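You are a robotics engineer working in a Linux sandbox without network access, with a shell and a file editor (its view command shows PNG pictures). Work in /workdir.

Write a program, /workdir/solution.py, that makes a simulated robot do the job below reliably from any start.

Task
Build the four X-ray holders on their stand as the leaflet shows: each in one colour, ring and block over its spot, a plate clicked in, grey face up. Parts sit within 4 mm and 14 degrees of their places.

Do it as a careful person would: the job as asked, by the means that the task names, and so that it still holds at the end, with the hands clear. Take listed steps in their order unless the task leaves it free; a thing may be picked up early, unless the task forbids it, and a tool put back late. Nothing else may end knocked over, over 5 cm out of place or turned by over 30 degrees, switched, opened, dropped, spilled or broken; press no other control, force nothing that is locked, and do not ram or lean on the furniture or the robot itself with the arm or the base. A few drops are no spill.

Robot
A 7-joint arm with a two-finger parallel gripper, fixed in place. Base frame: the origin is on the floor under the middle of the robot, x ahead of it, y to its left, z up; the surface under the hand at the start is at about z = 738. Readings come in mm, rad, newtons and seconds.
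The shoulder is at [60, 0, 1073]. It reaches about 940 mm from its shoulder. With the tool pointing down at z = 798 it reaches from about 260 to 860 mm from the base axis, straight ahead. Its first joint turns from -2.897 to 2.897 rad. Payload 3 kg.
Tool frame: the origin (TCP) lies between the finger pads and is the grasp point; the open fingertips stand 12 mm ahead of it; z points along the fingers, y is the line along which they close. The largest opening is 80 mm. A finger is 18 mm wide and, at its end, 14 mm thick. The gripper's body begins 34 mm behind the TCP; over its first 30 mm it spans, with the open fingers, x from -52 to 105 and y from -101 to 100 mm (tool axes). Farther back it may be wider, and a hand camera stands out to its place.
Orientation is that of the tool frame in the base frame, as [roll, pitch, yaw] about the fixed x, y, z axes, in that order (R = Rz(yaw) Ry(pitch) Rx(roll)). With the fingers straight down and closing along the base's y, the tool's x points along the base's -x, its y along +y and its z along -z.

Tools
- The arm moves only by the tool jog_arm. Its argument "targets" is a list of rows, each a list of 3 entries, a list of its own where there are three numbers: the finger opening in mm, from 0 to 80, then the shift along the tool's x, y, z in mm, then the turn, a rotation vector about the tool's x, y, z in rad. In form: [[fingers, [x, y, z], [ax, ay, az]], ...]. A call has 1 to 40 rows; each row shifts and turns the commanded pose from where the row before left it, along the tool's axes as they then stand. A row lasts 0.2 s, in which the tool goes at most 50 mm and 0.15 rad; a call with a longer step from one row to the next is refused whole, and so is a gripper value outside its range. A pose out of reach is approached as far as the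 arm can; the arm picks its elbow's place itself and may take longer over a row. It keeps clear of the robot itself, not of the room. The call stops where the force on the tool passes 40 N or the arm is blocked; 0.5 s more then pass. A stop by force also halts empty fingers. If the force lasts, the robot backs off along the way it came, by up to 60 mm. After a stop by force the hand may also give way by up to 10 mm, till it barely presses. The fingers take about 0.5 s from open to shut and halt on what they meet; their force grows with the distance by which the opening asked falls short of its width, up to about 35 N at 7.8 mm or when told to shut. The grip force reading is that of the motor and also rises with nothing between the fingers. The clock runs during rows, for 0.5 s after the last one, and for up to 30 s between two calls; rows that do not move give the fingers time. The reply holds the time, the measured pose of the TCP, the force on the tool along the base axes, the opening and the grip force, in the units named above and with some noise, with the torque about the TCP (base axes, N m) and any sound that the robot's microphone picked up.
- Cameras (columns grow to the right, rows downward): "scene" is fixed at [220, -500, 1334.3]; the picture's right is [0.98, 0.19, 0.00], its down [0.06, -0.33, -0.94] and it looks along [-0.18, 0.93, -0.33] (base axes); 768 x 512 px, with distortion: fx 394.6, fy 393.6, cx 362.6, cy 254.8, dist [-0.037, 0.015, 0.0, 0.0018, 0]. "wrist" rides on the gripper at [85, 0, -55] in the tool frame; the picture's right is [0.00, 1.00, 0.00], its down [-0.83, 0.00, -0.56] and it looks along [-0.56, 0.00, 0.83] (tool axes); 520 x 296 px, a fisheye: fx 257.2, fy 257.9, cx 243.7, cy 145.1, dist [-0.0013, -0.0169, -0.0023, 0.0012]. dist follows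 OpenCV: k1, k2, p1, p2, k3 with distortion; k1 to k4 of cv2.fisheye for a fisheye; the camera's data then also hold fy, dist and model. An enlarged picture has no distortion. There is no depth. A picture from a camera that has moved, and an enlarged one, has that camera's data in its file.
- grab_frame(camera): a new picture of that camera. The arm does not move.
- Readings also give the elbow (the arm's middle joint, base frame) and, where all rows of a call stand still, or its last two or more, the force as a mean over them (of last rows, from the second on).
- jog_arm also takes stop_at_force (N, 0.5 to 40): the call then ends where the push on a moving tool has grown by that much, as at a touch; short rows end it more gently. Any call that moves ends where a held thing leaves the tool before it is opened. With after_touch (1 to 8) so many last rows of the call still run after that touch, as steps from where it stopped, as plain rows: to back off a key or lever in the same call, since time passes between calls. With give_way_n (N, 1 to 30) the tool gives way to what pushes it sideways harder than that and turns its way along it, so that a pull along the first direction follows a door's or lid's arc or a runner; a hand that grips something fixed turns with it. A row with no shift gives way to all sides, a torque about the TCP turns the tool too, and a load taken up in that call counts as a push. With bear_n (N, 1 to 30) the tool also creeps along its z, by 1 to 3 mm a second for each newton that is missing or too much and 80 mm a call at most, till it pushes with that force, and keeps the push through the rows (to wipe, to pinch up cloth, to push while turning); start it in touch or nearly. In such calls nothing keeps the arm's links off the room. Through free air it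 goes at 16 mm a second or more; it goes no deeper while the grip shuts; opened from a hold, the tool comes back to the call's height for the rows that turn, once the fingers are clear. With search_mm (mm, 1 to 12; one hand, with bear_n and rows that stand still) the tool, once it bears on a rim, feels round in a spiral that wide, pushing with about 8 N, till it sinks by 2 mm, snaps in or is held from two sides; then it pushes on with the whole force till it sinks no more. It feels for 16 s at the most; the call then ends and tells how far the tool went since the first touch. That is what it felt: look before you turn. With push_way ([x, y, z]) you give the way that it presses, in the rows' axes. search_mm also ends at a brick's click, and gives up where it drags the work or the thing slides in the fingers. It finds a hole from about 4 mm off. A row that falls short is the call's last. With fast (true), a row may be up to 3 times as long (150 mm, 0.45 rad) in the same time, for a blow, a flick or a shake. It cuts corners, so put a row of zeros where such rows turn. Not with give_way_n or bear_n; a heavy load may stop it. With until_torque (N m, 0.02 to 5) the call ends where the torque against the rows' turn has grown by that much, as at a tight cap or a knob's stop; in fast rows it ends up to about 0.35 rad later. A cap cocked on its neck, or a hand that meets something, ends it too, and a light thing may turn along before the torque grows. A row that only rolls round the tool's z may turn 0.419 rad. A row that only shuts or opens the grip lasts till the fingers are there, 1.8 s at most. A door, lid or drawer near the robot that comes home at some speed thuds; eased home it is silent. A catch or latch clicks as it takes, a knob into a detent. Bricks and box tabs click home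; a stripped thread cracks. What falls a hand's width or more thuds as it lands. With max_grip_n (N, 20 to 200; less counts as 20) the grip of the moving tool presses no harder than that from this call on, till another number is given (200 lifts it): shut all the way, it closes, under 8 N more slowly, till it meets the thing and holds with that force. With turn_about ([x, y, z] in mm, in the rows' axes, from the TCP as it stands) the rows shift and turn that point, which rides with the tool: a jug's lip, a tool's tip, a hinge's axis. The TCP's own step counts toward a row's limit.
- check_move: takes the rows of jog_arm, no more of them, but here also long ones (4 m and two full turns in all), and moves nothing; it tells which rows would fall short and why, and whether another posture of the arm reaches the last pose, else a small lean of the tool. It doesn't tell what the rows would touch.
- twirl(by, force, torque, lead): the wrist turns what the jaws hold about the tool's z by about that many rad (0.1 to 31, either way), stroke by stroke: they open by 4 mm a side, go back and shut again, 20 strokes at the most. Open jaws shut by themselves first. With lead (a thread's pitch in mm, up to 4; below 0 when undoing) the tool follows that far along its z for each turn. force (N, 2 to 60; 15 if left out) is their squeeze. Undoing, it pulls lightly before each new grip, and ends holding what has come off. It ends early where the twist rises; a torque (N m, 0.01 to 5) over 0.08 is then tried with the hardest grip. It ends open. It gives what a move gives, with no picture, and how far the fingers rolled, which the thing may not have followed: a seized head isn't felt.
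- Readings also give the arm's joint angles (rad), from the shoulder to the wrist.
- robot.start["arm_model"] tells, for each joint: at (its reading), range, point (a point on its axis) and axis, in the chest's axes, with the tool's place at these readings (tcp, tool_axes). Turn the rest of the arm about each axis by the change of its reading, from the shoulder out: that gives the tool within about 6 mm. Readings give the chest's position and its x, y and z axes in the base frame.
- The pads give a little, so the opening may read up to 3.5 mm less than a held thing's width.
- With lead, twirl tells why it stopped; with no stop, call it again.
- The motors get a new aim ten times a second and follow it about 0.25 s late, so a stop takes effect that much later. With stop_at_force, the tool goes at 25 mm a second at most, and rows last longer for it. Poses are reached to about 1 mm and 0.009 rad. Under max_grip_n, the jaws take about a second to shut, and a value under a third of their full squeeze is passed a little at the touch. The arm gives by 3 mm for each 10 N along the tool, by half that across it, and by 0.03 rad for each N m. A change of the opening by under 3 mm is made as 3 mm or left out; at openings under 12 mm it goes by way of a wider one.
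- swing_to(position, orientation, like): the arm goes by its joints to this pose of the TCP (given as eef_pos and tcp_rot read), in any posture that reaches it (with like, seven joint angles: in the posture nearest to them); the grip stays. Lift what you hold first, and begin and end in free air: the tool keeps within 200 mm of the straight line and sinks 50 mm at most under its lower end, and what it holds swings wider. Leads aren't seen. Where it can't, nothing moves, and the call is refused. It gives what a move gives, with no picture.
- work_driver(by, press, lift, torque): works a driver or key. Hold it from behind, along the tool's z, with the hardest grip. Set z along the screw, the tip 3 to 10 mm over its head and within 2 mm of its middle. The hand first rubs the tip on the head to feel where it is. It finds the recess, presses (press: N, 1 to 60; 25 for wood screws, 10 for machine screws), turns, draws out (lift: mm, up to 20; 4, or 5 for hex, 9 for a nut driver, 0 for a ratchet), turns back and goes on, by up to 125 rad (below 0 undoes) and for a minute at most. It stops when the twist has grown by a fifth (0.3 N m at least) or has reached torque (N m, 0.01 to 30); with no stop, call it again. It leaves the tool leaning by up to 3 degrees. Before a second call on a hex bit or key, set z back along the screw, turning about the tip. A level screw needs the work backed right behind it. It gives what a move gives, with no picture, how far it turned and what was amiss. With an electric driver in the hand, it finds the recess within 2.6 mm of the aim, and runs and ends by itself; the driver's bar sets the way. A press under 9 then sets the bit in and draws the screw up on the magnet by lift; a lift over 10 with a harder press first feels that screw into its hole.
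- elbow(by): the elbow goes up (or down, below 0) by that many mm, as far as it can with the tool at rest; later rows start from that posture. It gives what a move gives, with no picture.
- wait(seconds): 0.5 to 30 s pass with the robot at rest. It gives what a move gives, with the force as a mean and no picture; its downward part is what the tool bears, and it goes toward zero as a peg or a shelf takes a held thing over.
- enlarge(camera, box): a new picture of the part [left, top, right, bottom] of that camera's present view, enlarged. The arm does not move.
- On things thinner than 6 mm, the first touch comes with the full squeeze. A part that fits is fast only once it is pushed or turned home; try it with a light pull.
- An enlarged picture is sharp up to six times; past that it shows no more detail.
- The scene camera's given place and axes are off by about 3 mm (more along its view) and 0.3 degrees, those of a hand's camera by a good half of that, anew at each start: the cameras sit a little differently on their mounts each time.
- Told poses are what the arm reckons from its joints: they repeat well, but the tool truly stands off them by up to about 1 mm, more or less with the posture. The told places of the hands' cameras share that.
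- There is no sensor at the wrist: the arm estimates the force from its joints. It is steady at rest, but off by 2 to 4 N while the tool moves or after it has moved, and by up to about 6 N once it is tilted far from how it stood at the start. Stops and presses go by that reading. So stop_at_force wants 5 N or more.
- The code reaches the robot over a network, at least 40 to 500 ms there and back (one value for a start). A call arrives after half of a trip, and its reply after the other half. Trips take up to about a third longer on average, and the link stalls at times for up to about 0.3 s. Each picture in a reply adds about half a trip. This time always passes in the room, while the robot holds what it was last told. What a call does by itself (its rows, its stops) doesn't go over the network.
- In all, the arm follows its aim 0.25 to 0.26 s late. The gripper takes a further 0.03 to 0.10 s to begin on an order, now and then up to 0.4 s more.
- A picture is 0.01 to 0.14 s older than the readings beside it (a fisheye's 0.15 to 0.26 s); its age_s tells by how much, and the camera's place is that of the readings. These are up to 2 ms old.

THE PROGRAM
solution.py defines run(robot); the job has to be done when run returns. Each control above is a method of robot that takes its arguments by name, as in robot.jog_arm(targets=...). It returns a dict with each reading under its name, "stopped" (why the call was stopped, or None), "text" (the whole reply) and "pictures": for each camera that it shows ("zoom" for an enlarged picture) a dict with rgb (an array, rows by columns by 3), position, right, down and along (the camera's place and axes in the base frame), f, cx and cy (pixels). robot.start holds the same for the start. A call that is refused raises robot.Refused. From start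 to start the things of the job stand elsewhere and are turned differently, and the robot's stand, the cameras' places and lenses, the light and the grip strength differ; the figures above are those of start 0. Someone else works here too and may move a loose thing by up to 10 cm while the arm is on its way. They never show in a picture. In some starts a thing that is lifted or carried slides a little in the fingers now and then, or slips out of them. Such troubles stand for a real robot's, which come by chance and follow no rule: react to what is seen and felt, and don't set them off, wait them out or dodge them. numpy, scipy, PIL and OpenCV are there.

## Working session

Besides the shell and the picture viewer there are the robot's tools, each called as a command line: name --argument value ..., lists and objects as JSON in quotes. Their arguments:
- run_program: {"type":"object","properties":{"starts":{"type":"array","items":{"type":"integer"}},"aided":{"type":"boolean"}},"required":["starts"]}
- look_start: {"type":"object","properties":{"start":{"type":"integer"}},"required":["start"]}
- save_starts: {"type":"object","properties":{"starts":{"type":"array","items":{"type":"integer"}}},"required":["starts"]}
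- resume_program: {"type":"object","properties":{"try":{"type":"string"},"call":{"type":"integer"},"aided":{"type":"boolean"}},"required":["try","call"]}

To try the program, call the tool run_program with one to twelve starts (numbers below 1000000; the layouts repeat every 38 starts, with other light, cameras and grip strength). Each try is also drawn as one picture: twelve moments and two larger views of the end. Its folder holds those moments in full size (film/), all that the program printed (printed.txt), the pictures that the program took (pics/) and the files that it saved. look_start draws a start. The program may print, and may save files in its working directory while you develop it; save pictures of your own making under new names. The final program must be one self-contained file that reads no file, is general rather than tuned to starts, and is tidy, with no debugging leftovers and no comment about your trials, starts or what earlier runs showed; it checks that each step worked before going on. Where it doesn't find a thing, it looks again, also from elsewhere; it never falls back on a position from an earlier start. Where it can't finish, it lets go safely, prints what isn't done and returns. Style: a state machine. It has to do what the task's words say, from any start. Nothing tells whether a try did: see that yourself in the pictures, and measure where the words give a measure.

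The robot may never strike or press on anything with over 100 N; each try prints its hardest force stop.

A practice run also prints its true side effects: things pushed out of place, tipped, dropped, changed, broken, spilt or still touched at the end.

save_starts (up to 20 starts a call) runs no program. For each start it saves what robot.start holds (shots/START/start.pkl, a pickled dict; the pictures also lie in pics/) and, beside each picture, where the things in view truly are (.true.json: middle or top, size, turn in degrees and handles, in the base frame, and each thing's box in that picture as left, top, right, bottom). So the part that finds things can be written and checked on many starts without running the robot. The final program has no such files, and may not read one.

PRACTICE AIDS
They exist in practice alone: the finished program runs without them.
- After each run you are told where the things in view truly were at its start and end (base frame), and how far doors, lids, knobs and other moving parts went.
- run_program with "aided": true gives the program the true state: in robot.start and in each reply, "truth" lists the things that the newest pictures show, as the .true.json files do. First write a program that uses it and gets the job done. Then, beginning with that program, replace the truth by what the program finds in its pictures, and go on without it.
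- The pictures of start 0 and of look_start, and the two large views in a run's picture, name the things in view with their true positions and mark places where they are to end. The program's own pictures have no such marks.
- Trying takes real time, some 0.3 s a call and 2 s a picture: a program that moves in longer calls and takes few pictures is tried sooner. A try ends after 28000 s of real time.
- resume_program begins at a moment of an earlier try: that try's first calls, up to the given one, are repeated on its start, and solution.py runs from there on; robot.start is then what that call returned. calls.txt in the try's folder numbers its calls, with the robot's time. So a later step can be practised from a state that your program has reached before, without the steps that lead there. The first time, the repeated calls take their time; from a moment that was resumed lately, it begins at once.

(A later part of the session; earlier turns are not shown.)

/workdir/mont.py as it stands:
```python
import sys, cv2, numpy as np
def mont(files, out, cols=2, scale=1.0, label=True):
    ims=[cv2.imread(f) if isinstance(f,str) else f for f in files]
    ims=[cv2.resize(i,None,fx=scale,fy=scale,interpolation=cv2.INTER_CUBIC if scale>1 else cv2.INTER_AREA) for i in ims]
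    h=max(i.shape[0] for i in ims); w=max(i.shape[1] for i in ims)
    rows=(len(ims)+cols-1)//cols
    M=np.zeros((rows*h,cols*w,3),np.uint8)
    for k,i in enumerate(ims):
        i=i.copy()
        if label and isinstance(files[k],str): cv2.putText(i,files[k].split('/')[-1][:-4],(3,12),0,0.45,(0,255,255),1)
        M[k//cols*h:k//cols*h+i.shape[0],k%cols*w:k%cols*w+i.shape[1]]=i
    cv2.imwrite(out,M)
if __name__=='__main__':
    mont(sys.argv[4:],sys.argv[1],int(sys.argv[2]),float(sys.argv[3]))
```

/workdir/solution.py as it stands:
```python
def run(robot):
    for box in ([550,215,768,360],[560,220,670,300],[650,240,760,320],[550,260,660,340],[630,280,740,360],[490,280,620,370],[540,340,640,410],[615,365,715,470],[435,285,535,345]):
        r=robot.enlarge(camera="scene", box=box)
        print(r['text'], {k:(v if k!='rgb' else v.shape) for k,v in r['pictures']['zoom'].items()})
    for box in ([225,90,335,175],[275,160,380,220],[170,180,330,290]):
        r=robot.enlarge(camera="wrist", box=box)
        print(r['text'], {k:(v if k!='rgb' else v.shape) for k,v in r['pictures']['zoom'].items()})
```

View /workdir/tmp/a.png

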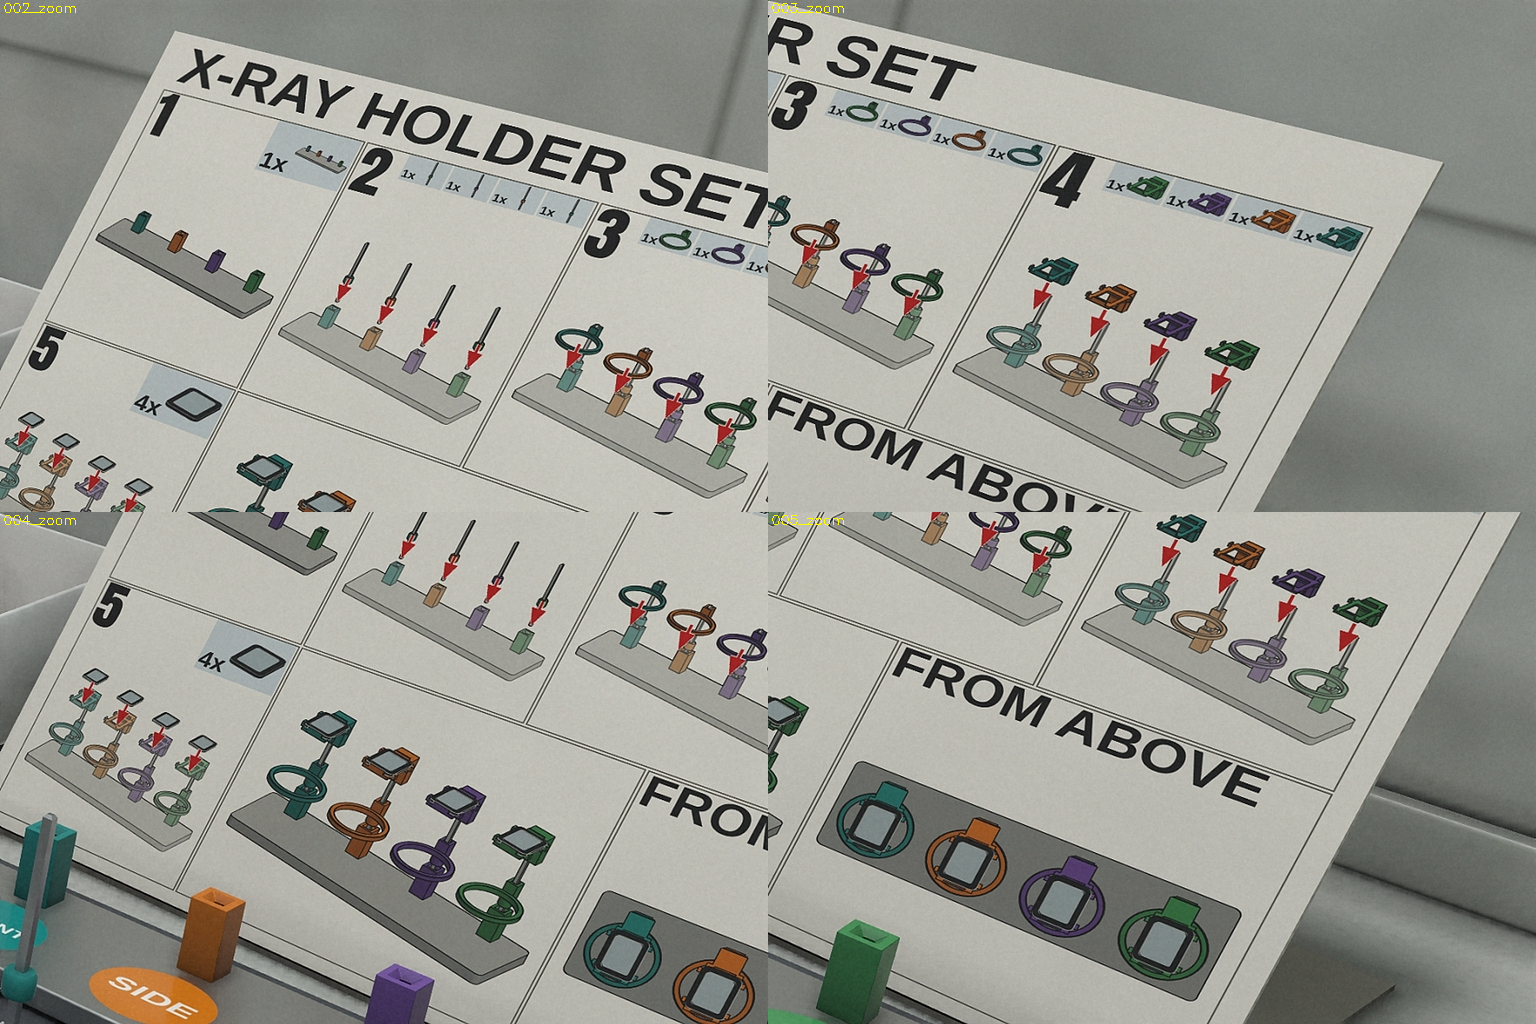

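View /workdir/tmp/b.png

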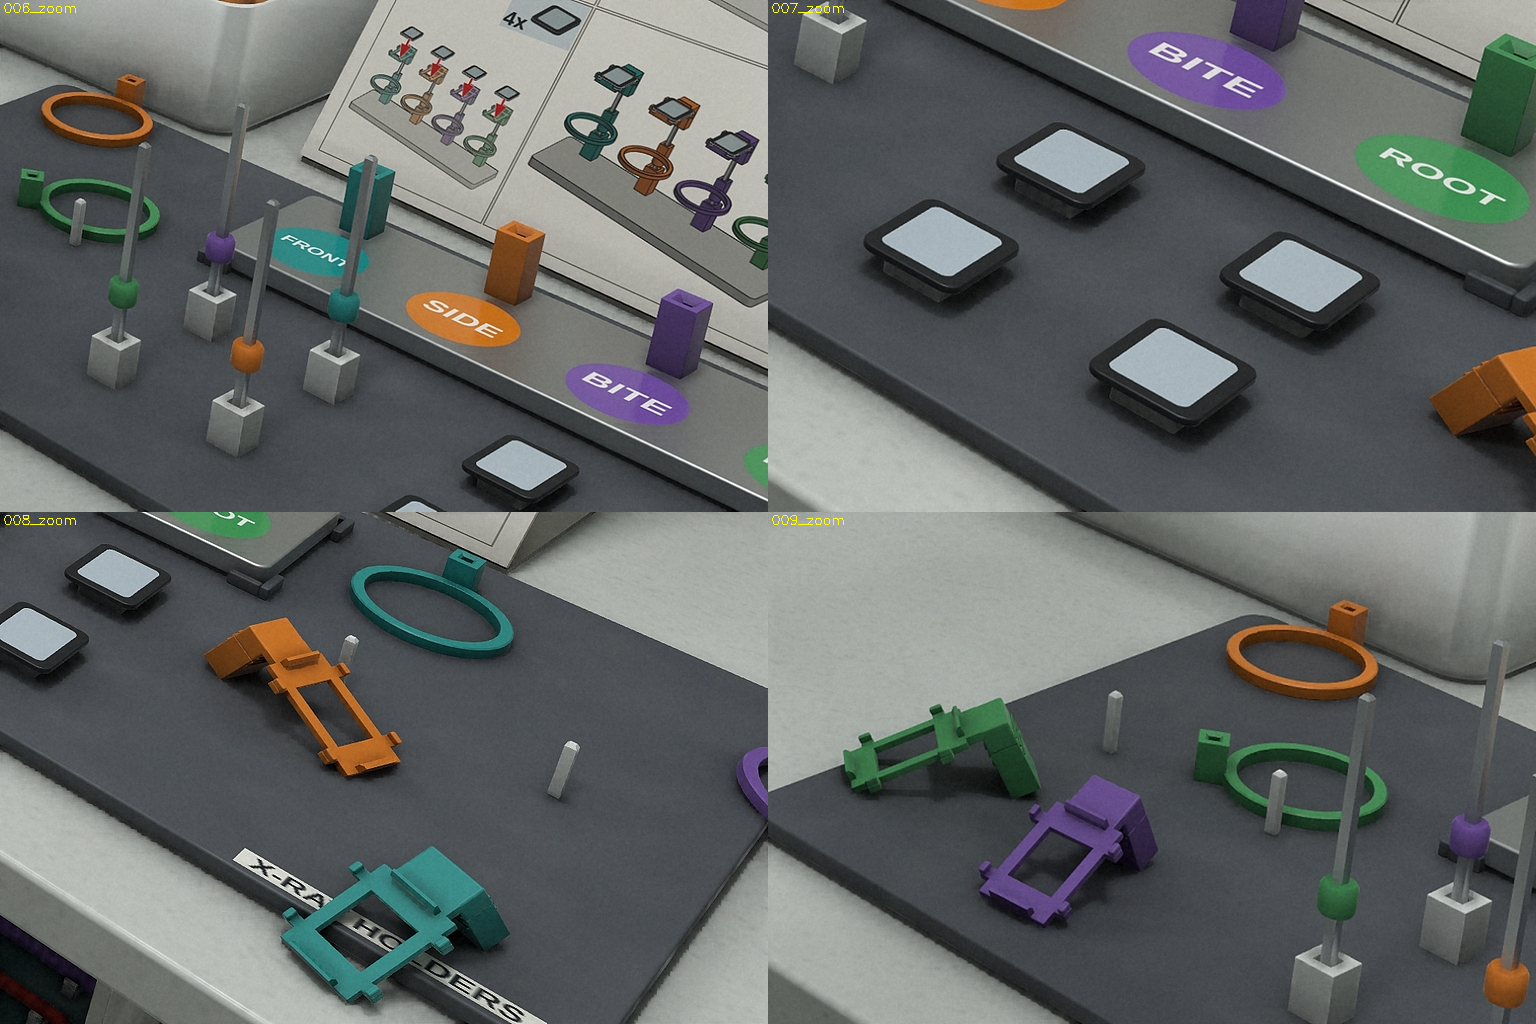

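View /workdir/tmp/c.png

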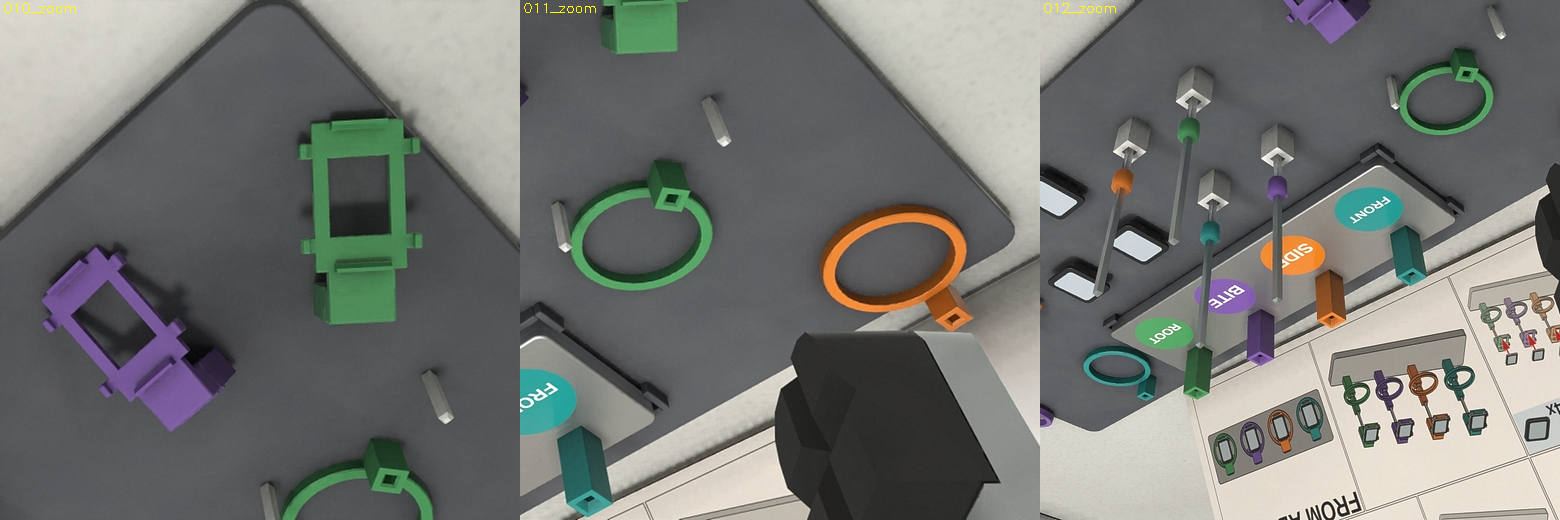

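```bash
cd /workdir; cat > truth.py <<'E'
import json,pickle,numpy as np
def truth(s):
    out=[]
    for c in ('scene','wrist'):
        for t in json.load(open(f'shots/{s}/pics/000_{c}.true.json'))['things']:
            if not any(o['name']==t['name'] and o['centre']==t['centre'] for o in out): out.append(t)
    return out
def start(s): return pickle.load(open(f'shots/{s}/start.pkl','rb'))
E
python3 -c "
from truth import *
for s in range(20):
    d=start(s); T=truth(s)
    print(s,d['eef_pos'],d['tcp_rot'],d['chest position'],d['pictures']['scene']['position'],len(T))
    for kind in ('arm','ring','block','plate'):
        print('   ',kind,' | '.join('%s %d,%d,%d y%d t%d r%d'%(t['name'][:3],*t['centre'],t['yaw'],t['tilt'],np.hypot(t['centre'][0]-60,t['centre'][1])) for t in T if t['name'].endswith(kind)))
"; python3 mont.py tmp/a.png 4 0.5 $(for i in $(seq 0 19); do echo shots/$i/pics/000_scene.png; done)
```

```text
0 [190.1, 515.6, 1042.8] [3.14, 0.0, 3.142] [0.1, 0.2, 1073.1] [ 220.  -500.  1334.3] 16
    arm tea 525,470,810 y-45 t0 r661 | ora 473,417,810 y-45 t0 r586 | pur 479,516,810 y-45 t0 r664 | gre 426,463,810 y-45 t0 r590
    ring tea 789,370,757 y-45 t0 r817 | ora 461,748,757 y-38 t0 r848 | pur 884,251,753 y-177 t12 r861 | gre 438,629,757 y81 t0 r733
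    block tea 669,149,749 y-69 t38 r626 | ora 689,277,754 y27 t29 r687 | pur 347,537,754 y-41 t29 r608 | gre 300,608,754 y-87 t29 r653
    plate sle 589,407,758 y-45 t0 r667 | sle 533,350,758 y-45 t0 r588 | sle 643,354,758 y-45 t0 r682 | sle 586,297,758 y-45 t0 r604
1 [533.9, -117.4, 1054.4] [-3.141, 0.002, -3.14] [-0.0, -0.1, 1072.9] [ 400.   650.  1500.2] 16
    arm tea 571,393,816 y-57 t0 r644 | ora 508,353,816 y-57 t0 r570 | pur 536,448,816 y-57 t0 r653 | gre 472,408,816 y-57 t0 r579
    ring tea 806,238,762 y-57 t0 r783 | ora 512,643,762 y-46 t0 r785 | pur 902,97,752 y180 t0 r847 | gre 582,588,762 y-57 t0 r786
    block tea 760,127,760 y9 t29 r711 | ora 533,178,759 y178 t74 r505 | pur 488,506,760 y-99 t29 r662 | gre 430,589,760 y-179 t29 r695
    plate sle 619,317,764 y-57 t0 r642 | sle 552,274,764 y-57 t0 r563 | sle 660,254,764 y-57 t0 r651 | sle 592,211,764 y-57 t0 r572
2 [74.5, 546.1, 1030.1] [3.142, 0.0, 3.141] [-0.1, 0.1, 1073.1] [ 220.   500.  1501.4] 16
    arm tea 370,449,817 y-37 t0 r545 | ora 325,389,817 y-37 t0 r470 | pur 318,488,817 y-37 t0 r552 | gre 273,427,817 y-37 t0 r477
    ring tea 645,386,764 y-37 t0 r700 | ora 250,704,764 y147 t0 r729 | pur 736,306,764 y-125 t0 r742 | gre 312,635,764 y-37 t0 r683
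    block tea 695,207,760 y177 t74 r667 | ora 556,326,761 y168 t29 r593 | pur 238,531,779 y-37 t1 r560 | gre 211,427,761 y11 t29 r452
    plate sle 442,395,765 y-37 t0 r549 | sle 395,331,765 y-37 t0 r470 | sle 502,350,765 y-37 t0 r563 | sle 455,286,765 y-37 t0 r487
3 [264.4, 307.2, 1006.1] [3.141, -0.001, 3.14] [-0.2, -0.1, 1072.9] [ 220.   650.  1345.6] 16
    arm tea 390,490,821 y-32 t0 r590 | ora 350,427,821 y-32 t0 r516 | pur 335,525,821 y-32 t0 r592 | gre 295,461,821 y-32 t0 r517
    ring tea 669,450,768 y-32 t0 r757 | ora 239,720,768 y-32 t0 r741 | pur 838,392,758 y-177 t0 r871 | gre 317,671,768 y-32 t0 r718
    block tea 722,291,765 y-7 t29 r723 | ora 559,277,765 y-31 t29 r570 | pur 252,562,783 y-32 t1 r593 | gre 139,593,765 y-166 t29 r598
    plate sle 466,442,769 y-32 t0 r600 | sle 423,375,769 y-32 t0 r521 | sle 529,402,769 y-32 t0 r617 | sle 487,335,769 y-32 t0 r542
4 [417.6, 247.0, 1078.8] [-3.142, 0.0, -3.14] [-0.1, -0.0, 1072.9] [ 220.   500.  1340.6] 16
    arm tea 425,543,816 y-39 t0 r654 | ora 378,485,816 y-39 t0 r579 | pur 375,584,816 y-39 t0 r663 | gre 327,526,816 y-39 t0 r589
    ring tea 697,468,763 y-39 t0 r790 | ora 304,789,763 y-39 t0 r825 | pur 779,312,753 y133 t0 r783 | gre 375,729,763 y-54 t0 r794
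    block tea 740,238,750 y86 t29 r720 | ora 545,287,760 y-161 t29 r563 | pur 205,576,760 y-68 t29 r593 | gre 270,670,760 y-98 t29 r702
    plate sle 495,486,764 y-39 t0 r652 | sle 444,424,764 y-39 t0 r572 | sle 553,438,764 y-39 t0 r659 | sle 502,376,764 y-39 t0 r580
5 [391.2, 123.3, 1038.2] [3.14, -0.002, 3.141] [0.0, -0.1, 1073.0] [  50.   500.  1498.2] 16
    arm tea 426,466,814 y-39 t0 r592 | ora 379,407,814 y-39 t0 r517 | pur 375,506,814 y-39 t0 r596 | gre 328,448,814 y-39 t0 r522
    ring tea 642,327,760 y-131 t0 r667 | ora 303,712,760 y-39 t0 r752 | pur 770,335,760 y-39 t0 r785 | gre 374,654,760 y-39 t0 r725
    block tea 825,256,748 y81 t29 r806 | ora 554,244,758 y22 t29 r550 | pur 274,574,758 y106 t29 r612 | gre 188,521,758 y40 t29 r536
    plate sle 496,409,762 y-39 t0 r597 | sle 446,347,762 y-39 t0 r519 | sle 554,362,762 y-39 t0 r612 | sle 504,300,762 y-39 t0 r535
6 [359.0, 427.0, 1007.5] [-3.14, -0.001, 3.141] [-0.2, 0.0, 1073.1] [ 400.   650.  1344.3] 16
    arm tea 476,511,820 y-41 t0 r658 | ora 427,455,820 y-41 t0 r584 | pur 427,554,820 y-41 t0 r664 | gre 378,497,820 y-41 t0 r590
    ring tea 746,429,767 y-41 t0 r809 | ora 366,761,767 y165 t0 r820 | pur 811,291,765 y-136 t14 r805 | gre 432,701,767 y-41 t0 r793
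    block tea 741,193,759 y23 t38 r707 | ora 653,338,764 y-148 t29 r682 | pur 279,533,764 y-108 t29 r576 | gre 254,628,764 y-64 t29 r657
    plate sle 544,452,768 y-41 t0 r662 | sle 492,392,768 y-41 t0 r583 | sle 601,403,768 y-41 t0 r674 | sle 549,343,768 y-41 t0 r597
7 [19.6, 481.6, 1010.5] [-3.141, 0.0, 3.14] [0.1, 0.1, 1073.0] [ 400.   650.  1337.6] 16
    arm tea 395,461,813 y-38 t0 r569 | ora 349,402,813 y-38 t0 r495 | pur 345,501,813 y-38 t0 r576 | gre 298,443,813 y-38 t0 r502
    ring tea 642,348,760 y175 t0 r678 | ora 283,533,760 y-123 t0 r577 | pur 763,355,760 y-38 t0 r787 | gre 343,649,760 y-38 t0 r708
    block tea 633,210,757 y-144 t29 r610 | ora 541,244,757 y172 t29 r539 | pur 218,639,757 y-112 t29 r658 | gre 151,526,757 y-147 t29 r533
    plate sle 466,405,761 y-38 t0 r573 | sle 416,342,761 y-38 t0 r493 | sle 525,358,761 y-38 t0 r586 | sle 475,296,761 y-38 t0 r509
8 [406.9, -50.9, 1104.5] [-3.142, 0.0, 3.141] [-0.1, 0.1, 1073.0] [ 220. -500. 1342.] 16
    arm tea 530,339,818 y-52 t0 r579 | ora 471,292,818 y-52 t0 r504 | pur 490,390,818 y-52 t0 r580 | gre 431,343,818 y-52 t0 r505
    ring tea 780,207,764 y-52 t0 r749 | ora 355,386,764 y-53 t0 r485 | pur 719,59,764 y-144 t0 r661 | gre 505,607,764 y18 t0 r752
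    block tea 906,64,751 y9 t29 r848 | ora 695,146,761 y127 t29 r651 | pur 465,449,761 y75 t29 r604 | gre 419,538,761 y25 t29 r646
    plate sle 586,268,766 y-52 t0 r590 | sle 523,219,766 y-52 t0 r512 | sle 632,209,766 y-52 t0 r608 | sle 570,160,766 y-52 t0 r534
9 [392.9, 319.9, 1055.6] [-3.141, 0.0, 3.138] [-0.1, 0.1, 1073.0] [ 220.  -500.  1489.4] 16
    arm tea 454,404,805 y-42 t0 r564 | ora 404,348,805 y-42 t0 r489 | pur 405,447,805 y-42 t0 r564 | gre 356,391,805 y-42 t0 r490
    ring tea 723,319,752 y-42 t0 r735 | ora 343,655,752 y-42 t0 r713 | pur 601,105,752 y-105 t0 r551 | gre 411,594,752 y-42 t0 r689
    block tea 834,174,739 y-13 t29 r793 | ora 637,226,767 y-42 t1 r619 | pur 252,534,749 y-77 t29 r567 | gre 226,440,749 y8 t29 r470
    plate sle 521,344,753 y-42 t0 r575 | sle 468,284,753 y-42 t0 r497 | sle 578,295,753 y-42 t0 r596 | sle 525,235,753 y-42 t0 r521
10 [431.1, 91.1, 1023.8] [-3.142, 0.0, -3.141] [-0.1, 0.2, 1072.9] [ 220.   500.  1335.5] 16
    arm tea 500,501,811 y-45 t0 r666 | ora 447,448,811 y-45 t0 r592 | pur 454,547,811 y-45 t0 r674 | gre 401,494,811 y-45 t0 r600
    ring tea 693,315,758 y-10 t0 r707 | ora 404,758,758 y-45 t0 r832 | pur 798,273,758 y55 t0 r786 | gre 467,706,758 y137 t0 r814
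    block tea 779,162,745 y71 t29 r737 | ora 583,242,749 y108 t20 r576 | pur 322,543,755 y165 t29 r602 | gre 380,648,755 y161 t29 r722
    plate sle 564,437,759 y-45 t0 r667 | sle 507,380,759 y-45 t0 r586 | sle 617,384,759 y-45 t0 r676 | sle 560,327,759 y-45 t0 r597
11 [513.1, 43.7, 1027.7] [-3.142, -0.002, -3.14] [-0.0, 0.1, 1072.9] [ 220.  500. 1337.] 16
    arm tea 529,268,813 y-59 t0 r540 | ora 465,229,813 y-59 t0 r465 | pur 495,324,813 y-59 t0 r542 | gre 431,285,813 y-59 t0 r467
    ring tea 756,83,759 y74 t0 r700 | ora 510,550,759 y-97 t0 r710 | pur 863,-49,749 y145 t0 r804 | gre 545,463,759 y-59 t0 r670
    block tea 664,-58,757 y173 t29 r606 | ora 626,72,757 y-54 t29 r570 | pur 402,462,757 y-11 t29 r574 | gre 339,341,752 y-74 t38 r440
    plate sle 575,191,761 y-59 t0 r549 | sle 507,150,761 y-59 t0 r471 | sle 614,127,761 y-59 t0 r568 | sle 546,86,761 y-59 t0 r493
12 [213.4, 453.0, 1070.0] [3.141, 0.0, 3.14] [0.0, -0.1, 1073.0] [ 400.   650.  1488.7] 16
    arm tea 374,465,805 y-35 t0 r561 | ora 331,403,805 y-35 t0 r485 | pur 321,502,805 y-35 t0 r565 | gre 278,441,805 y-35 t0 r491
    ring tea 651,410,751 y-35 t0 r719 | ora 235,702,751 y-35 t0 r723 | pur 718,325,751 y-69 t0 r733 | gre 311,649,751 y-35 t0 r695
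    block tea 658,224,748 y8 t29 r638 | ora 521,261,748 y-44 t29 r529 | pur 214,573,748 y-37 t29 r593 | gre 204,472,748 y-103 t29 r493
    plate sle 448,413,753 y-35 t0 r566 | sle 402,348,753 y-35 t0 r487 | sle 509,370,753 y-35 t0 r581 | sle 463,304,753 y-35 t0 r504
13 [477.4, 86.1, 1046.0] [3.142, 0.0, -3.142] [-0.1, 0.2, 1072.9] [ 220.   650.  1488.2] 16
    arm tea 347,458,804 y-37 t0 r540 | ora 301,398,804 y-37 t0 r465 | pur 295,497,804 y-37 t0 r549 | gre 250,438,804 y-37 t0 r477
    ring tea 638,376,750 y42 t0 r689 | ora 218,700,750 y-37 t0 r717 | pur 719,236,740 y-101 t0 r699 | gre 291,645,750 y-37 t0 r685
    block tea 732,347,742 y-148 t20 r756 | ora 488,239,748 y123 t29 r490 | pur 173,619,748 y-3 t29 r629 | gre 93,575,743 y-135 t38 r575
    plate sle 419,403,752 y-37 t0 r539 | sle 370,339,752 y-37 t0 r459 | sle 478,357,752 y-37 t0 r549 | sle 429,294,752 y-37 t0 r471
14 [395.4, 109.5, 1060.4] [-3.141, -0.001, 3.141] [0.0, 0.2, 1073.1] [ 400.   650.  1506.2] 16
    arm tea 469,485,822 y-46 t0 r634 | ora 415,433,822 y-46 t0 r559 | pur 424,531,822 y-46 t0 r643 | gre 370,480,822 y-46 t0 r571
    ring tea 823,379,768 y-120 t21 r851 | ora 379,744,768 y-46 t0 r809 | pur 847,236,758 y128 t0 r821 | gre 442,678,768 y-46 t0 r778
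    block tea 632,188,766 y-67 t29 r602 | ora 620,291,766 y115 t29 r631 | pur 358,630,777 y69 t3 r696 | gre 279,601,766 y57 t29 r639
    plate sle 531,420,770 y-46 t0 r631 | sle 474,364,770 y-46 t0 r551 | sle 583,366,770 y-46 t0 r638 | sle 526,310,770 y-46 t0 r559
15 [393.0, 106.1, 1088.1] [-3.141, 0.0, 3.14] [-0.0, 0.0, 1073.0] [ 220.   500.  1489.3] 16
    arm tea 590,341,805 y-58 t0 r630 | ora 526,301,805 y-58 t0 r554 | pur 555,396,805 y-58 t0 r633 | gre 491,356,805 y-58 t0 r559
    ring tea 824,183,752 y-58 t0 r785 | ora 554,614,752 y-58 t0 r788 | pur 821,84,752 y28 t0 r765 | gre 602,536,752 y-58 t0 r762
    block tea 858,5,739 y-108 t29 r798 | ora 708,131,749 y-131 t29 r661 | pur 415,527,749 y-114 t29 r635 | gre 422,380,749 y-4 t29 r524
    plate sle 637,265,753 y-58 t0 r634 | sle 570,222,753 y-58 t0 r556 | sle 677,201,753 y-58 t0 r648 | sle 609,159,753 y-58 t0 r571
16 [488.5, 177.8, 1060.0] [3.142, -0.002, 3.14] [0.0, 0.2, 1072.9] [  50. -500. 1500.] 16
    arm tea 434,504,816 y-34 t0 r627 | ora 392,441,816 y-34 t0 r552 | pur 379,540,816 y-34 t0 r627 | gre 338,477,816 y-34 t0 r552
    ring tea 712,457,762 y-34 t0 r796 | ora 288,737,762 y-34 t0 r771 | pur 791,323,760 y156 t16 r799 | gre 365,686,762 y-34 t0 r750
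    block tea 694,251,760 y-34 t29 r681 | ora 590,329,760 y-75 t29 r623 | pur 265,523,760 y57 t29 r561 | gre 309,637,760 y58 t29 r683
    plate sle 509,454,764 y-34 t0 r638 | sle 464,387,764 y-34 t0 r559 | sle 571,413,764 y-34 t0 r657 | sle 527,346,764 y-34 t0 r581
17 [437.7, 7.2, 1063.9] [-3.141, 0.0, -3.14] [-0.0, -0.2, 1073.1] [ 400.   650.  1503.3] 16
    arm tea 492,363,819 y-47 t0 r564 | ora 437,312,819 y-47 t0 r489 | pur 448,411,819 y-47 t0 r565 | gre 393,360,819 y-47 t0 r490
    ring tea 674,160,766 y-133 t0 r634 | ora 246,463,766 y-109 t0 r498 | pur 828,128,763 y-96 t14 r778 | gre 457,583,766 y150 t0 r705
    block tea 727,71,758 y30 t38 r670 | ora 624,97,763 y123 t29 r572 | pur 315,394,762 y-47 t30 r469 | gre 353,532,773 y-71 t7 r607
    plate sle 553,297,767 y-47 t0 r575 | sle 495,243,767 y-47 t0 r498 | sle 604,242,767 y-47 t0 r595 | sle 546,188,767 y-47 t0 r521
18 [372.0, 162.6, 1060.0] [3.141, 0.0, 3.141] [-0.1, -0.1, 1073.0] [ 400.   500.  1488.4] 16
    arm tea 320,577,804 y-31 t0 r632 | ora 281,512,804 y-31 t0 r557 | pur 264,610,804 y-31 t0 r643 | gre 225,546,804 y-31 t0 r570
    ring tea 600,542,751 y-31 t0 r765 | ora 164,803,751 y-31 t0 r809 | pur 763,496,745 y-61 t10 r860 | gre 243,756,751 y-31 t0 r777
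    block tea 658,438,748 y41 t29 r741 | ora 500,417,748 y-152 t29 r606 | pur 201,651,748 y64 t29 r666 | gre 45,591,748 y-88 t29 r591
    plate sle 397,530,752 y-31 t0 r628 | sle 356,462,752 y-31 t0 r548 | sle 461,492,752 y-31 t0 r634 | sle 420,423,752 y-31 t0 r555
19 [242.7, 464.0, 1092.9] [3.141, 0.0, -3.142] [0.1, -0.0, 1073.1] [ 220.  -500.  1501.7] 16
    arm tea 472,498,817 y-47 t0 r646 | ora 417,447,817 y-47 t0 r572 | pur 428,545,817 y-47 t0 r657 | gre 373,494,817 y-47 t0 r584
    ring tea 719,360,764 y12 t0 r750 | ora 385,759,764 y-47 t0 r825 | pur 783,270,764 y163 t0 r771 | gre 402,657,764 y124 t0 r740
    block tea 684,215,761 y100 t29 r660 | ora 588,273,761 y-177 t29 r594 | pur 281,553,761 y16 t29 r595 | gre 303,661,779 y-47 t1 r704
    plate sle 533,432,765 y-47 t0 r640 | sle 475,378,765 y-47 t0 r561 | sle 585,377,765 y-47 t0 r646 | sle 526,323,765 y-47 t0 r566
```

View /workdir/tmp/a.png

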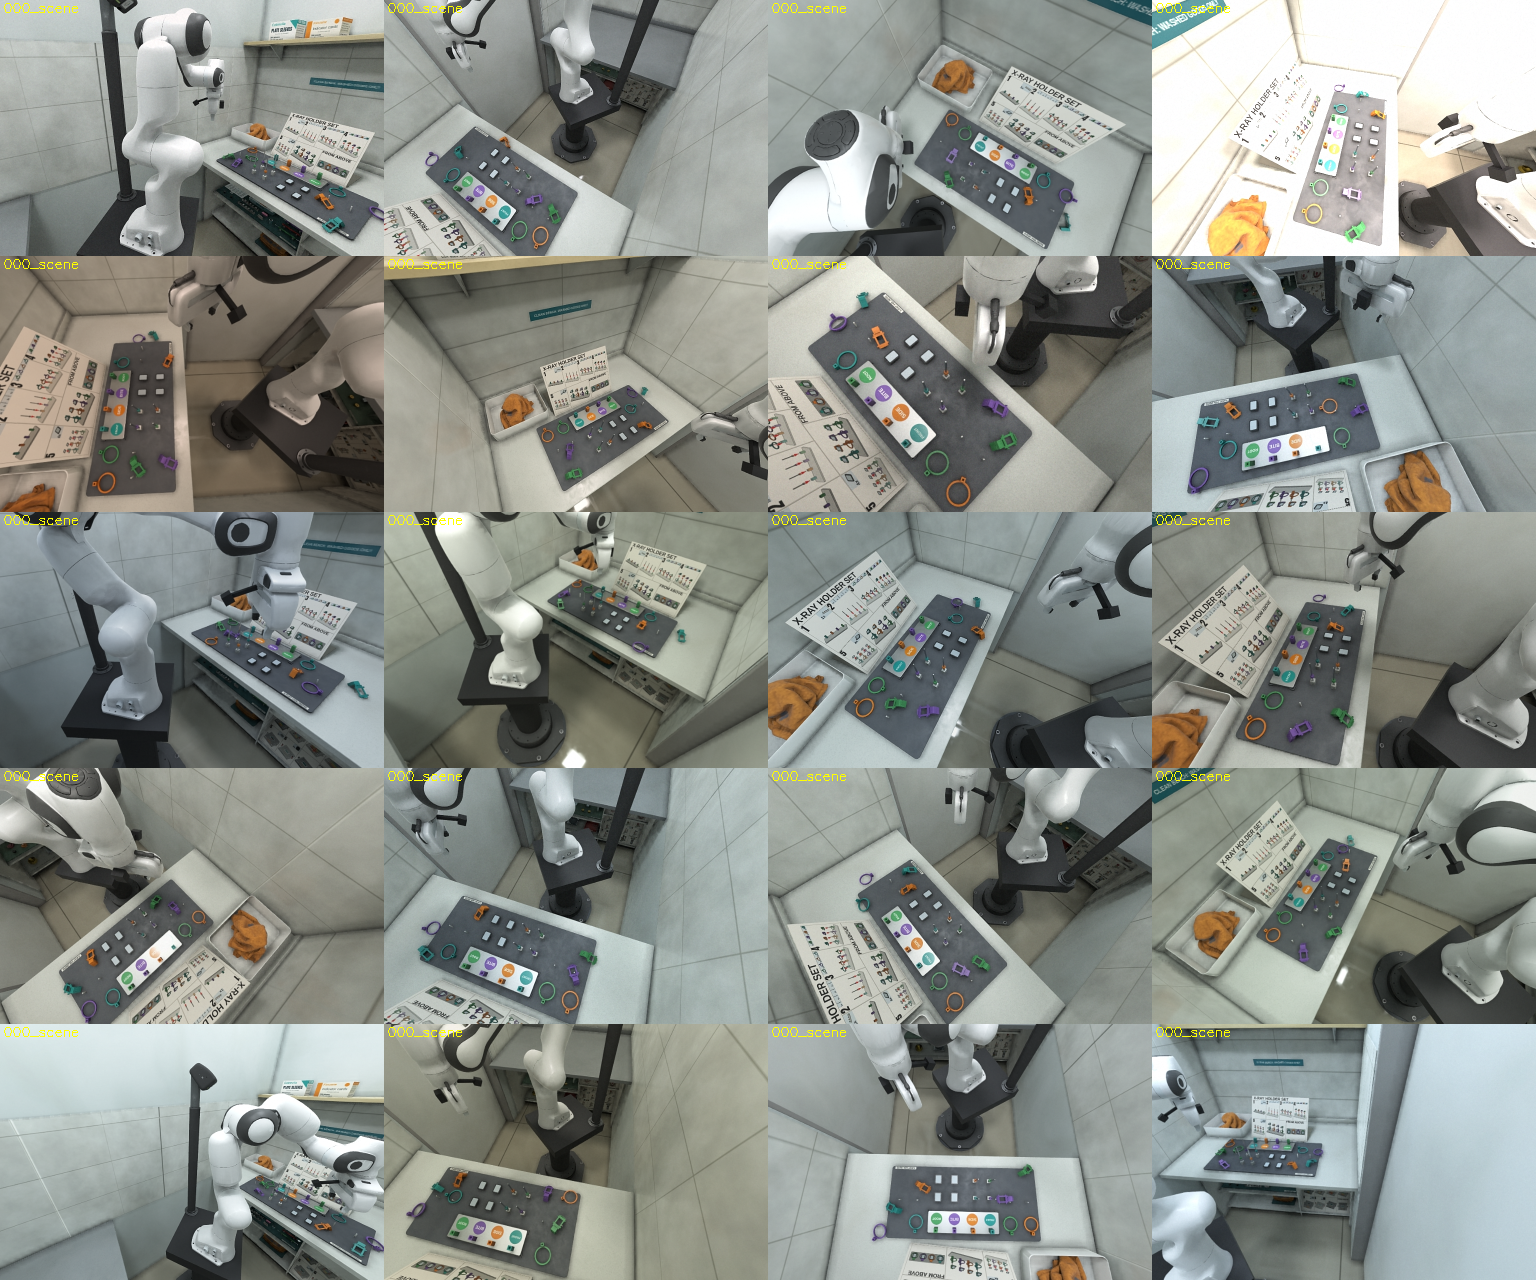

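```bash
cd /workdir; python3 -c "
from truth import *
import cv2
img=np.full((700,1400,3),255,np.uint8)
col={'tea':(160,160,0),'ora':(0,130,255),'pur':(200,0,130),'gre':(0,170,0),'sle':(0,0,0)}
A=[]
for s in range(20):
    T=truth(s)
    P=np.array([t['centre'] for t in T if t['name'].endswith(('arm','plate'))])
    c=P.mean(0); u=P[4:].mean(0)-P[:4].mean(0)
    yaw=np.radians([t['yaw'] for t in T if t['name'].endswith('arm')][0])
    e=(P[6]-P[4]+P[7]-P[5]+P[0]-P[2]+P[1]-P[3]); f=P[0]-P[1]+P[2]-P[3]+P[4]-P[5]+P[6]-P[7]
    yaw=np.arctan2(e[1]-f[0],e[0]+f[1])
    R=np.array([[np.cos(yaw),np.sin(yaw)],[-np.sin(yaw),np.cos(yaw)]])
    Q=(P[:,:2]-c[:2])@R.T; A.append(Q)
    print(s,np.round(np.degrees(yaw),1),np.round(R@(np.array([60,0])-c[:2])),P[0,2]-62.5, np.round(Q[[0,4]]).ravel())
    for t in T:
        q=R@(np.array(t['centre'][:2])-c[:2]); p=(int(700+q[0]*1.6),int(450-q[1]*1.6))
        if 'ring' in t['name']: cv2.circle(img,p,8,col[t['name'][:3]],1)
        else: cv2.circle(img,p,3,col[t['name'][:3]],-1)
print(np.mean(A,0).round(1),np.std(A,0).round(1))
cv2.imwrite('tmp/a.png',img)
"
mkdir -p src; cat > src/xlib.py <<'E'
import numpy as np, cv2, pickle, time
from scipy.spatial.transform import Rotation as Rot
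def rv(v): return Rot.from_rotvec(np.asarray(v,float)).as_matrix()
def lg(R): return Rot.from_matrix(R).as_rotvec()
def Rz(a): return rv([0,0,a])
def Ry(a): return rv([0,a,0])
def Rx(a): return rv([a,0,0])
DOWN=np.diag([-1.,1,-1])
def pose(r): return np.array(r['eef_pos'],float), Rot.from_euler('xyz',r['tcp_rot']).as_matrix()
def proj(c,P):
    P=np.atleast_2d(P)-c['position']; X=np.stack([P@c['right'],P@c['down'],P@c['along']],1)
    fy=c.get('fy',c['f'])
    if c.get('model')=='fisheye':
        r=np.hypot(X[:,0],X[:,1])+1e-12; t=np.arctan2(r,X[:,2]); k=c['dist']
        td=t*(1+k[0]*t**2+k[1]*t**4+k[2]*t**6+k[3]*t**8); x=X[:,0]/r*td; y=X[:,1]/r*td
    else:
        x=X[:,0]/X[:,2]; y=X[:,1]/X[:,2]
        if 'dist' in c:
            k=c['dist']; r2=x*x+y*y; g=1+k[0]*r2+k[1]*r2*r2+k[4]*r2**3
            x,y=x*g+2*k[2]*x*y+k[3]*(r2+2*x*x), y*g+k[2]*(r2+2*y*y)+2*k[3]*x*y
    return np.stack([c['f']*x+c['cx'],fy*y+c['cy']],1)
class X:
    def __init__(s,robot):
        s.robot=robot; s.r=robot.start; s.p,s.R=pose(s.r); s.w=s.r['width'] if s.r['finger_force']<3 else 0; s.log=[]
    def note(s,tag,r):
        print(tag,'t',r['clock'],r['eef_pos'],r['tcp_rot'],'F',r['force'],'M',r['moment'],'w',r['width'],r['finger_force'],r['stopped'],[l for l in r['text'].split('\n') if l.split(':')[0] not in r])
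    def go(s,p,R=None,w=None,step=40,turn=0.12,hold=0,tag='go',**kw):
        R=s.R if R is None else R; p=np.asarray(p,float)
        if w is not None: s.w=w
        a=lg(s.R.T@R); n=int(max(1,np.ceil(np.linalg.norm(p-s.p)/step),np.ceil(np.linalg.norm(a)/turn)))
        rows=[]; Rc=s.R
        for i in range(n):
            rows.append([s.w,list(Rc.T@(p-s.p)/n),list(a/n)]); Rc=Rc@rv(a/n)
        rows+=[[s.w,[0,0,0],[0,0,0]]]*hold
        for i in range(0,len(rows),40):
            t=time.time(); s.r=s.robot.jog_arm(targets=rows[i:i+40],**kw)
            if s.r['stopped']: break
        s.p,s.R=p,R
        mp,mR=pose(s.r); s.note(tag,s.r); print('   err',(mp-p).round(2),lg(mR@R.T).round(4),'q',s.r['joint angles'],list(s.r['pictures']),round(time.time()-t,1))
        if s.r['stopped']: s.p,s.R=mp,mR
        return s.r
    def cam(s):
        p,R=pose(s.r); c=dict(s.robot.start['pictures']['wrist']) if 'wrist' in s.robot.start['pictures'] else dict(f=257.,cx=245.,cy=146.,model='fisheye',dist=[0,0,0,0])
        c.update(position=p+R@[85,0,-55],right=R@[0,1,0],down=R@[-.8264,0,-.5631],along=R@[-.5631,0,.8264]); return c
    def zoom(s,P,half,tag='',camera='wrist'):
        c=s.cam() if camera=='wrist' else s.robot.start['pictures']['scene']
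        W,H=(520,296) if camera=='wrist' else (768,512)
        u=proj(c,P)[0]; h=min(max(c['f']*half/np.linalg.norm(P-c['position']),40),H/2-1)
        u=np.clip(u,[h,h],[W-h,H-h])
        r=s.robot.enlarge(camera=camera,box=[int(u[0]-h),int(u[1]-h),int(u[0]+h),int(u[1]+h)]); s.keep(tag,r,'zoom'); return r
    def grab(s,tag='',camera='wrist'):
        r=s.robot.grab_frame(camera=camera); s.keep(tag,r,camera); return r
    def keep(s,tag,r,k):
        d=dict(r['pictures'][k]); d['tag']=tag; d['read']={a:b for a,b in s.r.items() if a!='pictures'}; d['reply']={a:b for a,b in r.items() if a!='pictures'}; s.log.append(d)
    def look(s,P,dist,az,el):
        """camera at dist from P, looking along azimuth az, el from straight down"""
        R=Rz(az)@Ry(-(el-np.radians(34.27)))@DOWN
        c=np.asarray(P)-dist*(R@[-.5631,0,.8264]); return c-R@[85,0,-55],R
    def save(s): pickle.dump(s.log,open('log.pkl','wb'))
E
cat > src/e1.py <<'E'
def run(robot):
    x=X(robot); d=np.radians
    T={t['name']:np.array(t['centre']) for t in robot.start['truth']}
    print(robot.start['truth'][0])
    r=x.go([350,400,1050],Rz(d(45))@DOWN); print(r['text'], r.keys())
    r=x.go(x.p,hold=2)
    r=x.grab('over'); print(r['text'], r.keys())
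    r=robot.check_move(targets=[[80,[-500,0,200],[0,0,0]]]); print({k:v for k,v in r.items()})
    # gripper from the scene camera
    for a in (10,100,-80):
        x.go([480,-30,1150],Rz(d(a))@DOWN,hold=2)
        x.zoom(x.p+[0,0,90],130,'grip',camera='scene')
        x.zoom(x.p+[0,0,20],55,'grip',camera='scene')
    x.go([480,-30,1150],Rz(d(10))@DOWN,hold=2)
    for w in (80,40,12,0):
        x.go(x.p,w=w,hold=3); x.grab('w%d'%w); r=x.zoom(x.p,45,'w%d'%w)
    print(r['text'], r.keys())
    x.save()
E
cat src/xlib.py src/e1.py > solution.py
```

```text
0 -44.7 [ -47. -623.] 747.5 [-48.  38.  42.  39.]
1 -57.4 [   9. -603.] 753.5 [-47.  39.  43.  38.]
2 -36.6 [ -29. -506.] 754.5 [-48.  39.  42.  38.]
3 -32.2 [ -65. -552.] 758.5 [-47.  39.  43.  39.]
4 -39.4 [  14. -613.] 753.5 [-48.  39.  42.  39.]
5 -38.8 [ -41. -553.] 751.5 [-48.  39.  43.  39.]
6 -40.9 [ -28. -620.] 757.5 [-47.  38.  43.  38.]
7 -38.5 [ -23. -531.] 750.5 [-48.  38.  42.  39.]
8 -51.7 [ -73. -540.] 755.5 [-48.  39.  43.  39.]
9 -41.3 [ -77. -525.] 742.5 [-47.  39.  43.  38.]
10 -45.0 [  -5. -626.] 748.5 [-48.  39.  43.  39.]
11 -58.7 [ -61. -501.] 750.5 [-47.  39.  43.  38.]
12 -35.2 [ -36. -522.] 742.5 [-48.  39.  43.  39.]
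13 -37.6 [   4. -499.] 741.5 [-48.  39.  43.  39.]
14 -46.0 [  17. -592.] 759.5 [-48.  39.  42.  38.]
15 -57.9 [ -40. -591.] 742.5 [-47.  39.  42.  39.]
16 -33.4 [ -82. -587.] 753.5 [-47.  39.  43.  39.]
17 -47.2 [ -75. -525.] 756.5 [-47.  39.  42.  38.]
18 -31.0 [  27. -589.] 741.5 [-47.  39.  43.  39.]
19 -47.1 [  36. -602.] 754.5 [-48.  39.  42.  38.]
[[ -47.5   38.8]
 [ -47.5  -36.2]
 [-112.5   38.8]
 [-112.6  -36.2]
 [  42.5   38.6]
 [  42.5  -41.2]
 [ 117.5   38.7]
 [ 117.5  -41.2]] [[0.2 0.3]
 [0.3 0.3]
 [0.2 0.2]
 [0.3 0.3]
 [0.2 0.3]
 [0.3 0.3]
 [0.2 0.3]
 [0.2 0.3]]
```

run_program --starts '[0]' --aided true

```text
start 0: the program ran to its end; ended at 30 s after 26 calls; force stops 0; side effects: none; picture: runs/003_start0/film.png
truly, at the start (base frame, mm): teal collared arm middle [525.0, 470.0, 810.0], turned -45.0 degrees; teal aiming ring middle [789.0, 370.0, 757.0], turned -45.0 degrees; teal holder block middle [669.0, 149.0, 749.0], turned -69.0 degrees; orange collared arm middle [473.0, 417.0, 810.0], turned -45.0 degrees; orange aiming ring middle [461.0, 748.0, 757.0], turned -38.0 degrees; orange holder block middle [689.0, 277.0, 754.0], turned 27.0 degrees; purple collared arm middle [479.0, 516.0, 810.0], turned -45.0 degrees; purple aiming ring middle [884.0, 251.0, 753.0], turned -177.0 degrees; purple holder block middle [347.0, 537.0, 754.0], turned -41.0 degrees; green collared arm middle [426.0, 463.0, 810.0], turned -45.0 degrees; green aiming ring middle [438.0, 629.0, 757.0], turned 81.0 degrees; green holder block middle [300.0, 608.0, 754.0], turned -87.0 degrees; sleeved plate middle [589.0, 407.0, 758.0], turned -45.0 degrees; sleeved plate middle [533.0, 350.0, 758.0], turned -45.0 degrees; sleeved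 plate middle [643.0, 354.0, 758.0], turned -45.0 degrees; sleeved plate middle [586.0, 297.0, 758.0], turned -45.0 degrees
truly, at the end (base frame, mm): teal collared arm middle [525.0, 470.0, 810.0], turned -45.0 degrees; teal aiming ring middle [789.0, 370.0, 757.0], turned -45.0 degrees; teal holder block middle [669.0, 149.0, 749.0], turned -69.0 degrees; orange collared arm middle [473.0, 417.0, 810.0], turned -45.0 degrees; orange aiming ring middle [461.0, 748.0, 757.0], turned -38.0 degrees; orange holder block middle [689.0, 277.0, 754.0], turned 27.0 degrees; purple collared arm middle [479.0, 516.0, 810.0], turned -45.0 degrees; purple aiming ring middle [884.0, 251.0, 753.0], turned -177.0 degrees; purple holder block middle [347.0, 537.0, 754.0], turned -41.0 degrees; green collared arm middle [426.0, 463.0, 810.0], turned -45.0 degrees; green aiming ring middle [438.0, 629.0, 757.0], turned 81.0 degrees; green holder block middle [300.0, 608.0, 754.0], turned -87.0 degrees; sleeved plate middle [589.0, 407.0, 758.0], turned -45.0 degrees; sleeved plate middle [533.0, 350.0, 758.0], turned -45.0 degrees; sleeved plate middle [643.0, 354.0, 758.0], turned -45.0 degrees; sleeved plate middle [586.0, 297.0, 758.0], turned -45.0 degrees
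89.0, 407.0, 758.0], 'size': [33.0, 43.0, 3.0], 'yaw': -45.0, 'tilt': 0, 'foot_top_z': [757.0, 760.0]}, {'name': 'sleeved plate', 'centre': [533.0, 350.0, 758.0], 'size': [33.0, 43.0, 3.0], 'yaw': -45.0, 'tilt': 0, 'foot_top_z': [757.0, 760.0]}, {'name': 'sleeved plate', 'centre': [643.0, 354.0, 758.0], 'size': [33.0, 43.0, 3.0], 'yaw': -45.0, 'tilt': 0, 'foot_top_z': [757.0, 760.0]}, {'name': 'sleeved plate', 'centre': [586.0, 297.0, 758.0], 'size': [33.0, 43.0, 3.0], 'yaw': -45.0, 'tilt': 0, 'foot_top_z': [757.0, 760.0]}], 'pictures': {}}
go t 7.0 [479.6, -30.3, 1149.5] [3.138, 0.0, -2.969] F [1.4, -1.0, -0.2] M [0.48, 0.0, 0.0] w 80.0 0.0 None []
   err [-0.4 -0.3 -0.5] [ 0.0035  0.0006 -0.0019] q [0.677, -0.55, -0.623, 2.3, -0.318, 1.316, 0.038] [] 1.5
go t 11.3 [480.1, -30.0, 1149.1] [3.138, -0.002, -1.398] F [1.1, -1.3, 0.7] M [0.22, 0.18, -0.06] w 80.0 0.0 None []
   err [ 0.1  0.  -0.9] [-0.0026  0.0032 -0.0017] q [1.025, -0.733, -0.857, 2.278, -0.539, 1.424, -1.339] [] 1.7
go t 18.1 [479.6, -30.3, 1149.4] [3.141, 0.0, 1.743] F [-0.2, -2.0, 0.6] M [0.48, 0.02, -0.07] w 80.0 0.0 None []
   err [-0.4 -0.3 -0.6] [ 0.0001 -0.0006 -0.0023] q [0.374, -0.471, -0.38, 2.309, -0.176, 1.279, 1.482] [] 2.9
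go t 22.4 [479.6, -30.0, 1149.8] [-3.14, -0.002, -2.967] F [3.0, -0.7, 1.3] M [0.16, 0.33, 0.0] w 80.0 0.0 None []
   err [-0.4  0.  -0.2] [-0.0019  0.0017  0.0001] q [0.675, -0.55, -0.62, 2.299, -0.319, 1.318, 0.037] [] 1.8
go t 23.8 [479.6, -30.0, 1149.8] [-3.14, -0.002, -2.967] F [3.1, -0.9, 1.4] M [0.17, 0.34, -0.01] w 80.0 0.0 None []
   err [-0.4  0.  -0.2] [-0.0019  0.0017  0.0001] q [0.675, -0.548, -0.62, 2.299, -0.319, 1.318, 0.037] [] 0.7
go t 25.9 [479.6, -30.0, 1149.8] [-3.14, -0.002, -2.967] F [2.9, -0.8, 1.4] M [0.16, 0.32, 0.0] w 40.0 0.2 None []
   err [-0.4  0.  -0.2] [-0.0019  0.0017  0.0001] q [0.675, -0.548, -0.62, 2.299, -0.319, 1.318, 0.037] [] 0.8
go t 28.0 [479.6, -30.0, 1149.8] [-3.14, -0.002, -2.967] F [2.9, -0.7, 1.5] M [0.15, 0.33, 0.0] w 12.1 0.1 None []
   err [-0.4  0.  -0.2] [-0.0019  0.0017  0.0001] q [0.675, -0.548, -0.62, 2.299, -0.319, 1.318, 0.037] [] 0.8
go t 30.0 [479.6, -30.0, 1149.8] [-3.14, -0.002, -2.967] F [3.0, -0.7, 1.6] M [0.15, 0.33, 0.0] w 0.0 27.6 None []
   err [-0.4  0.  -0.2] [-0.0019  0.0017  0.0001] q [0.675, -0.548, -0.62, 2.299, -0.319, 1.318, 0.037] [] 0.8
1.84 times; it has an f, cx and cy of its own dict_keys(['stopped', 'text', '1.84 times; it has an f, cx and cy of its own', 'truth', 'pictures'])
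```

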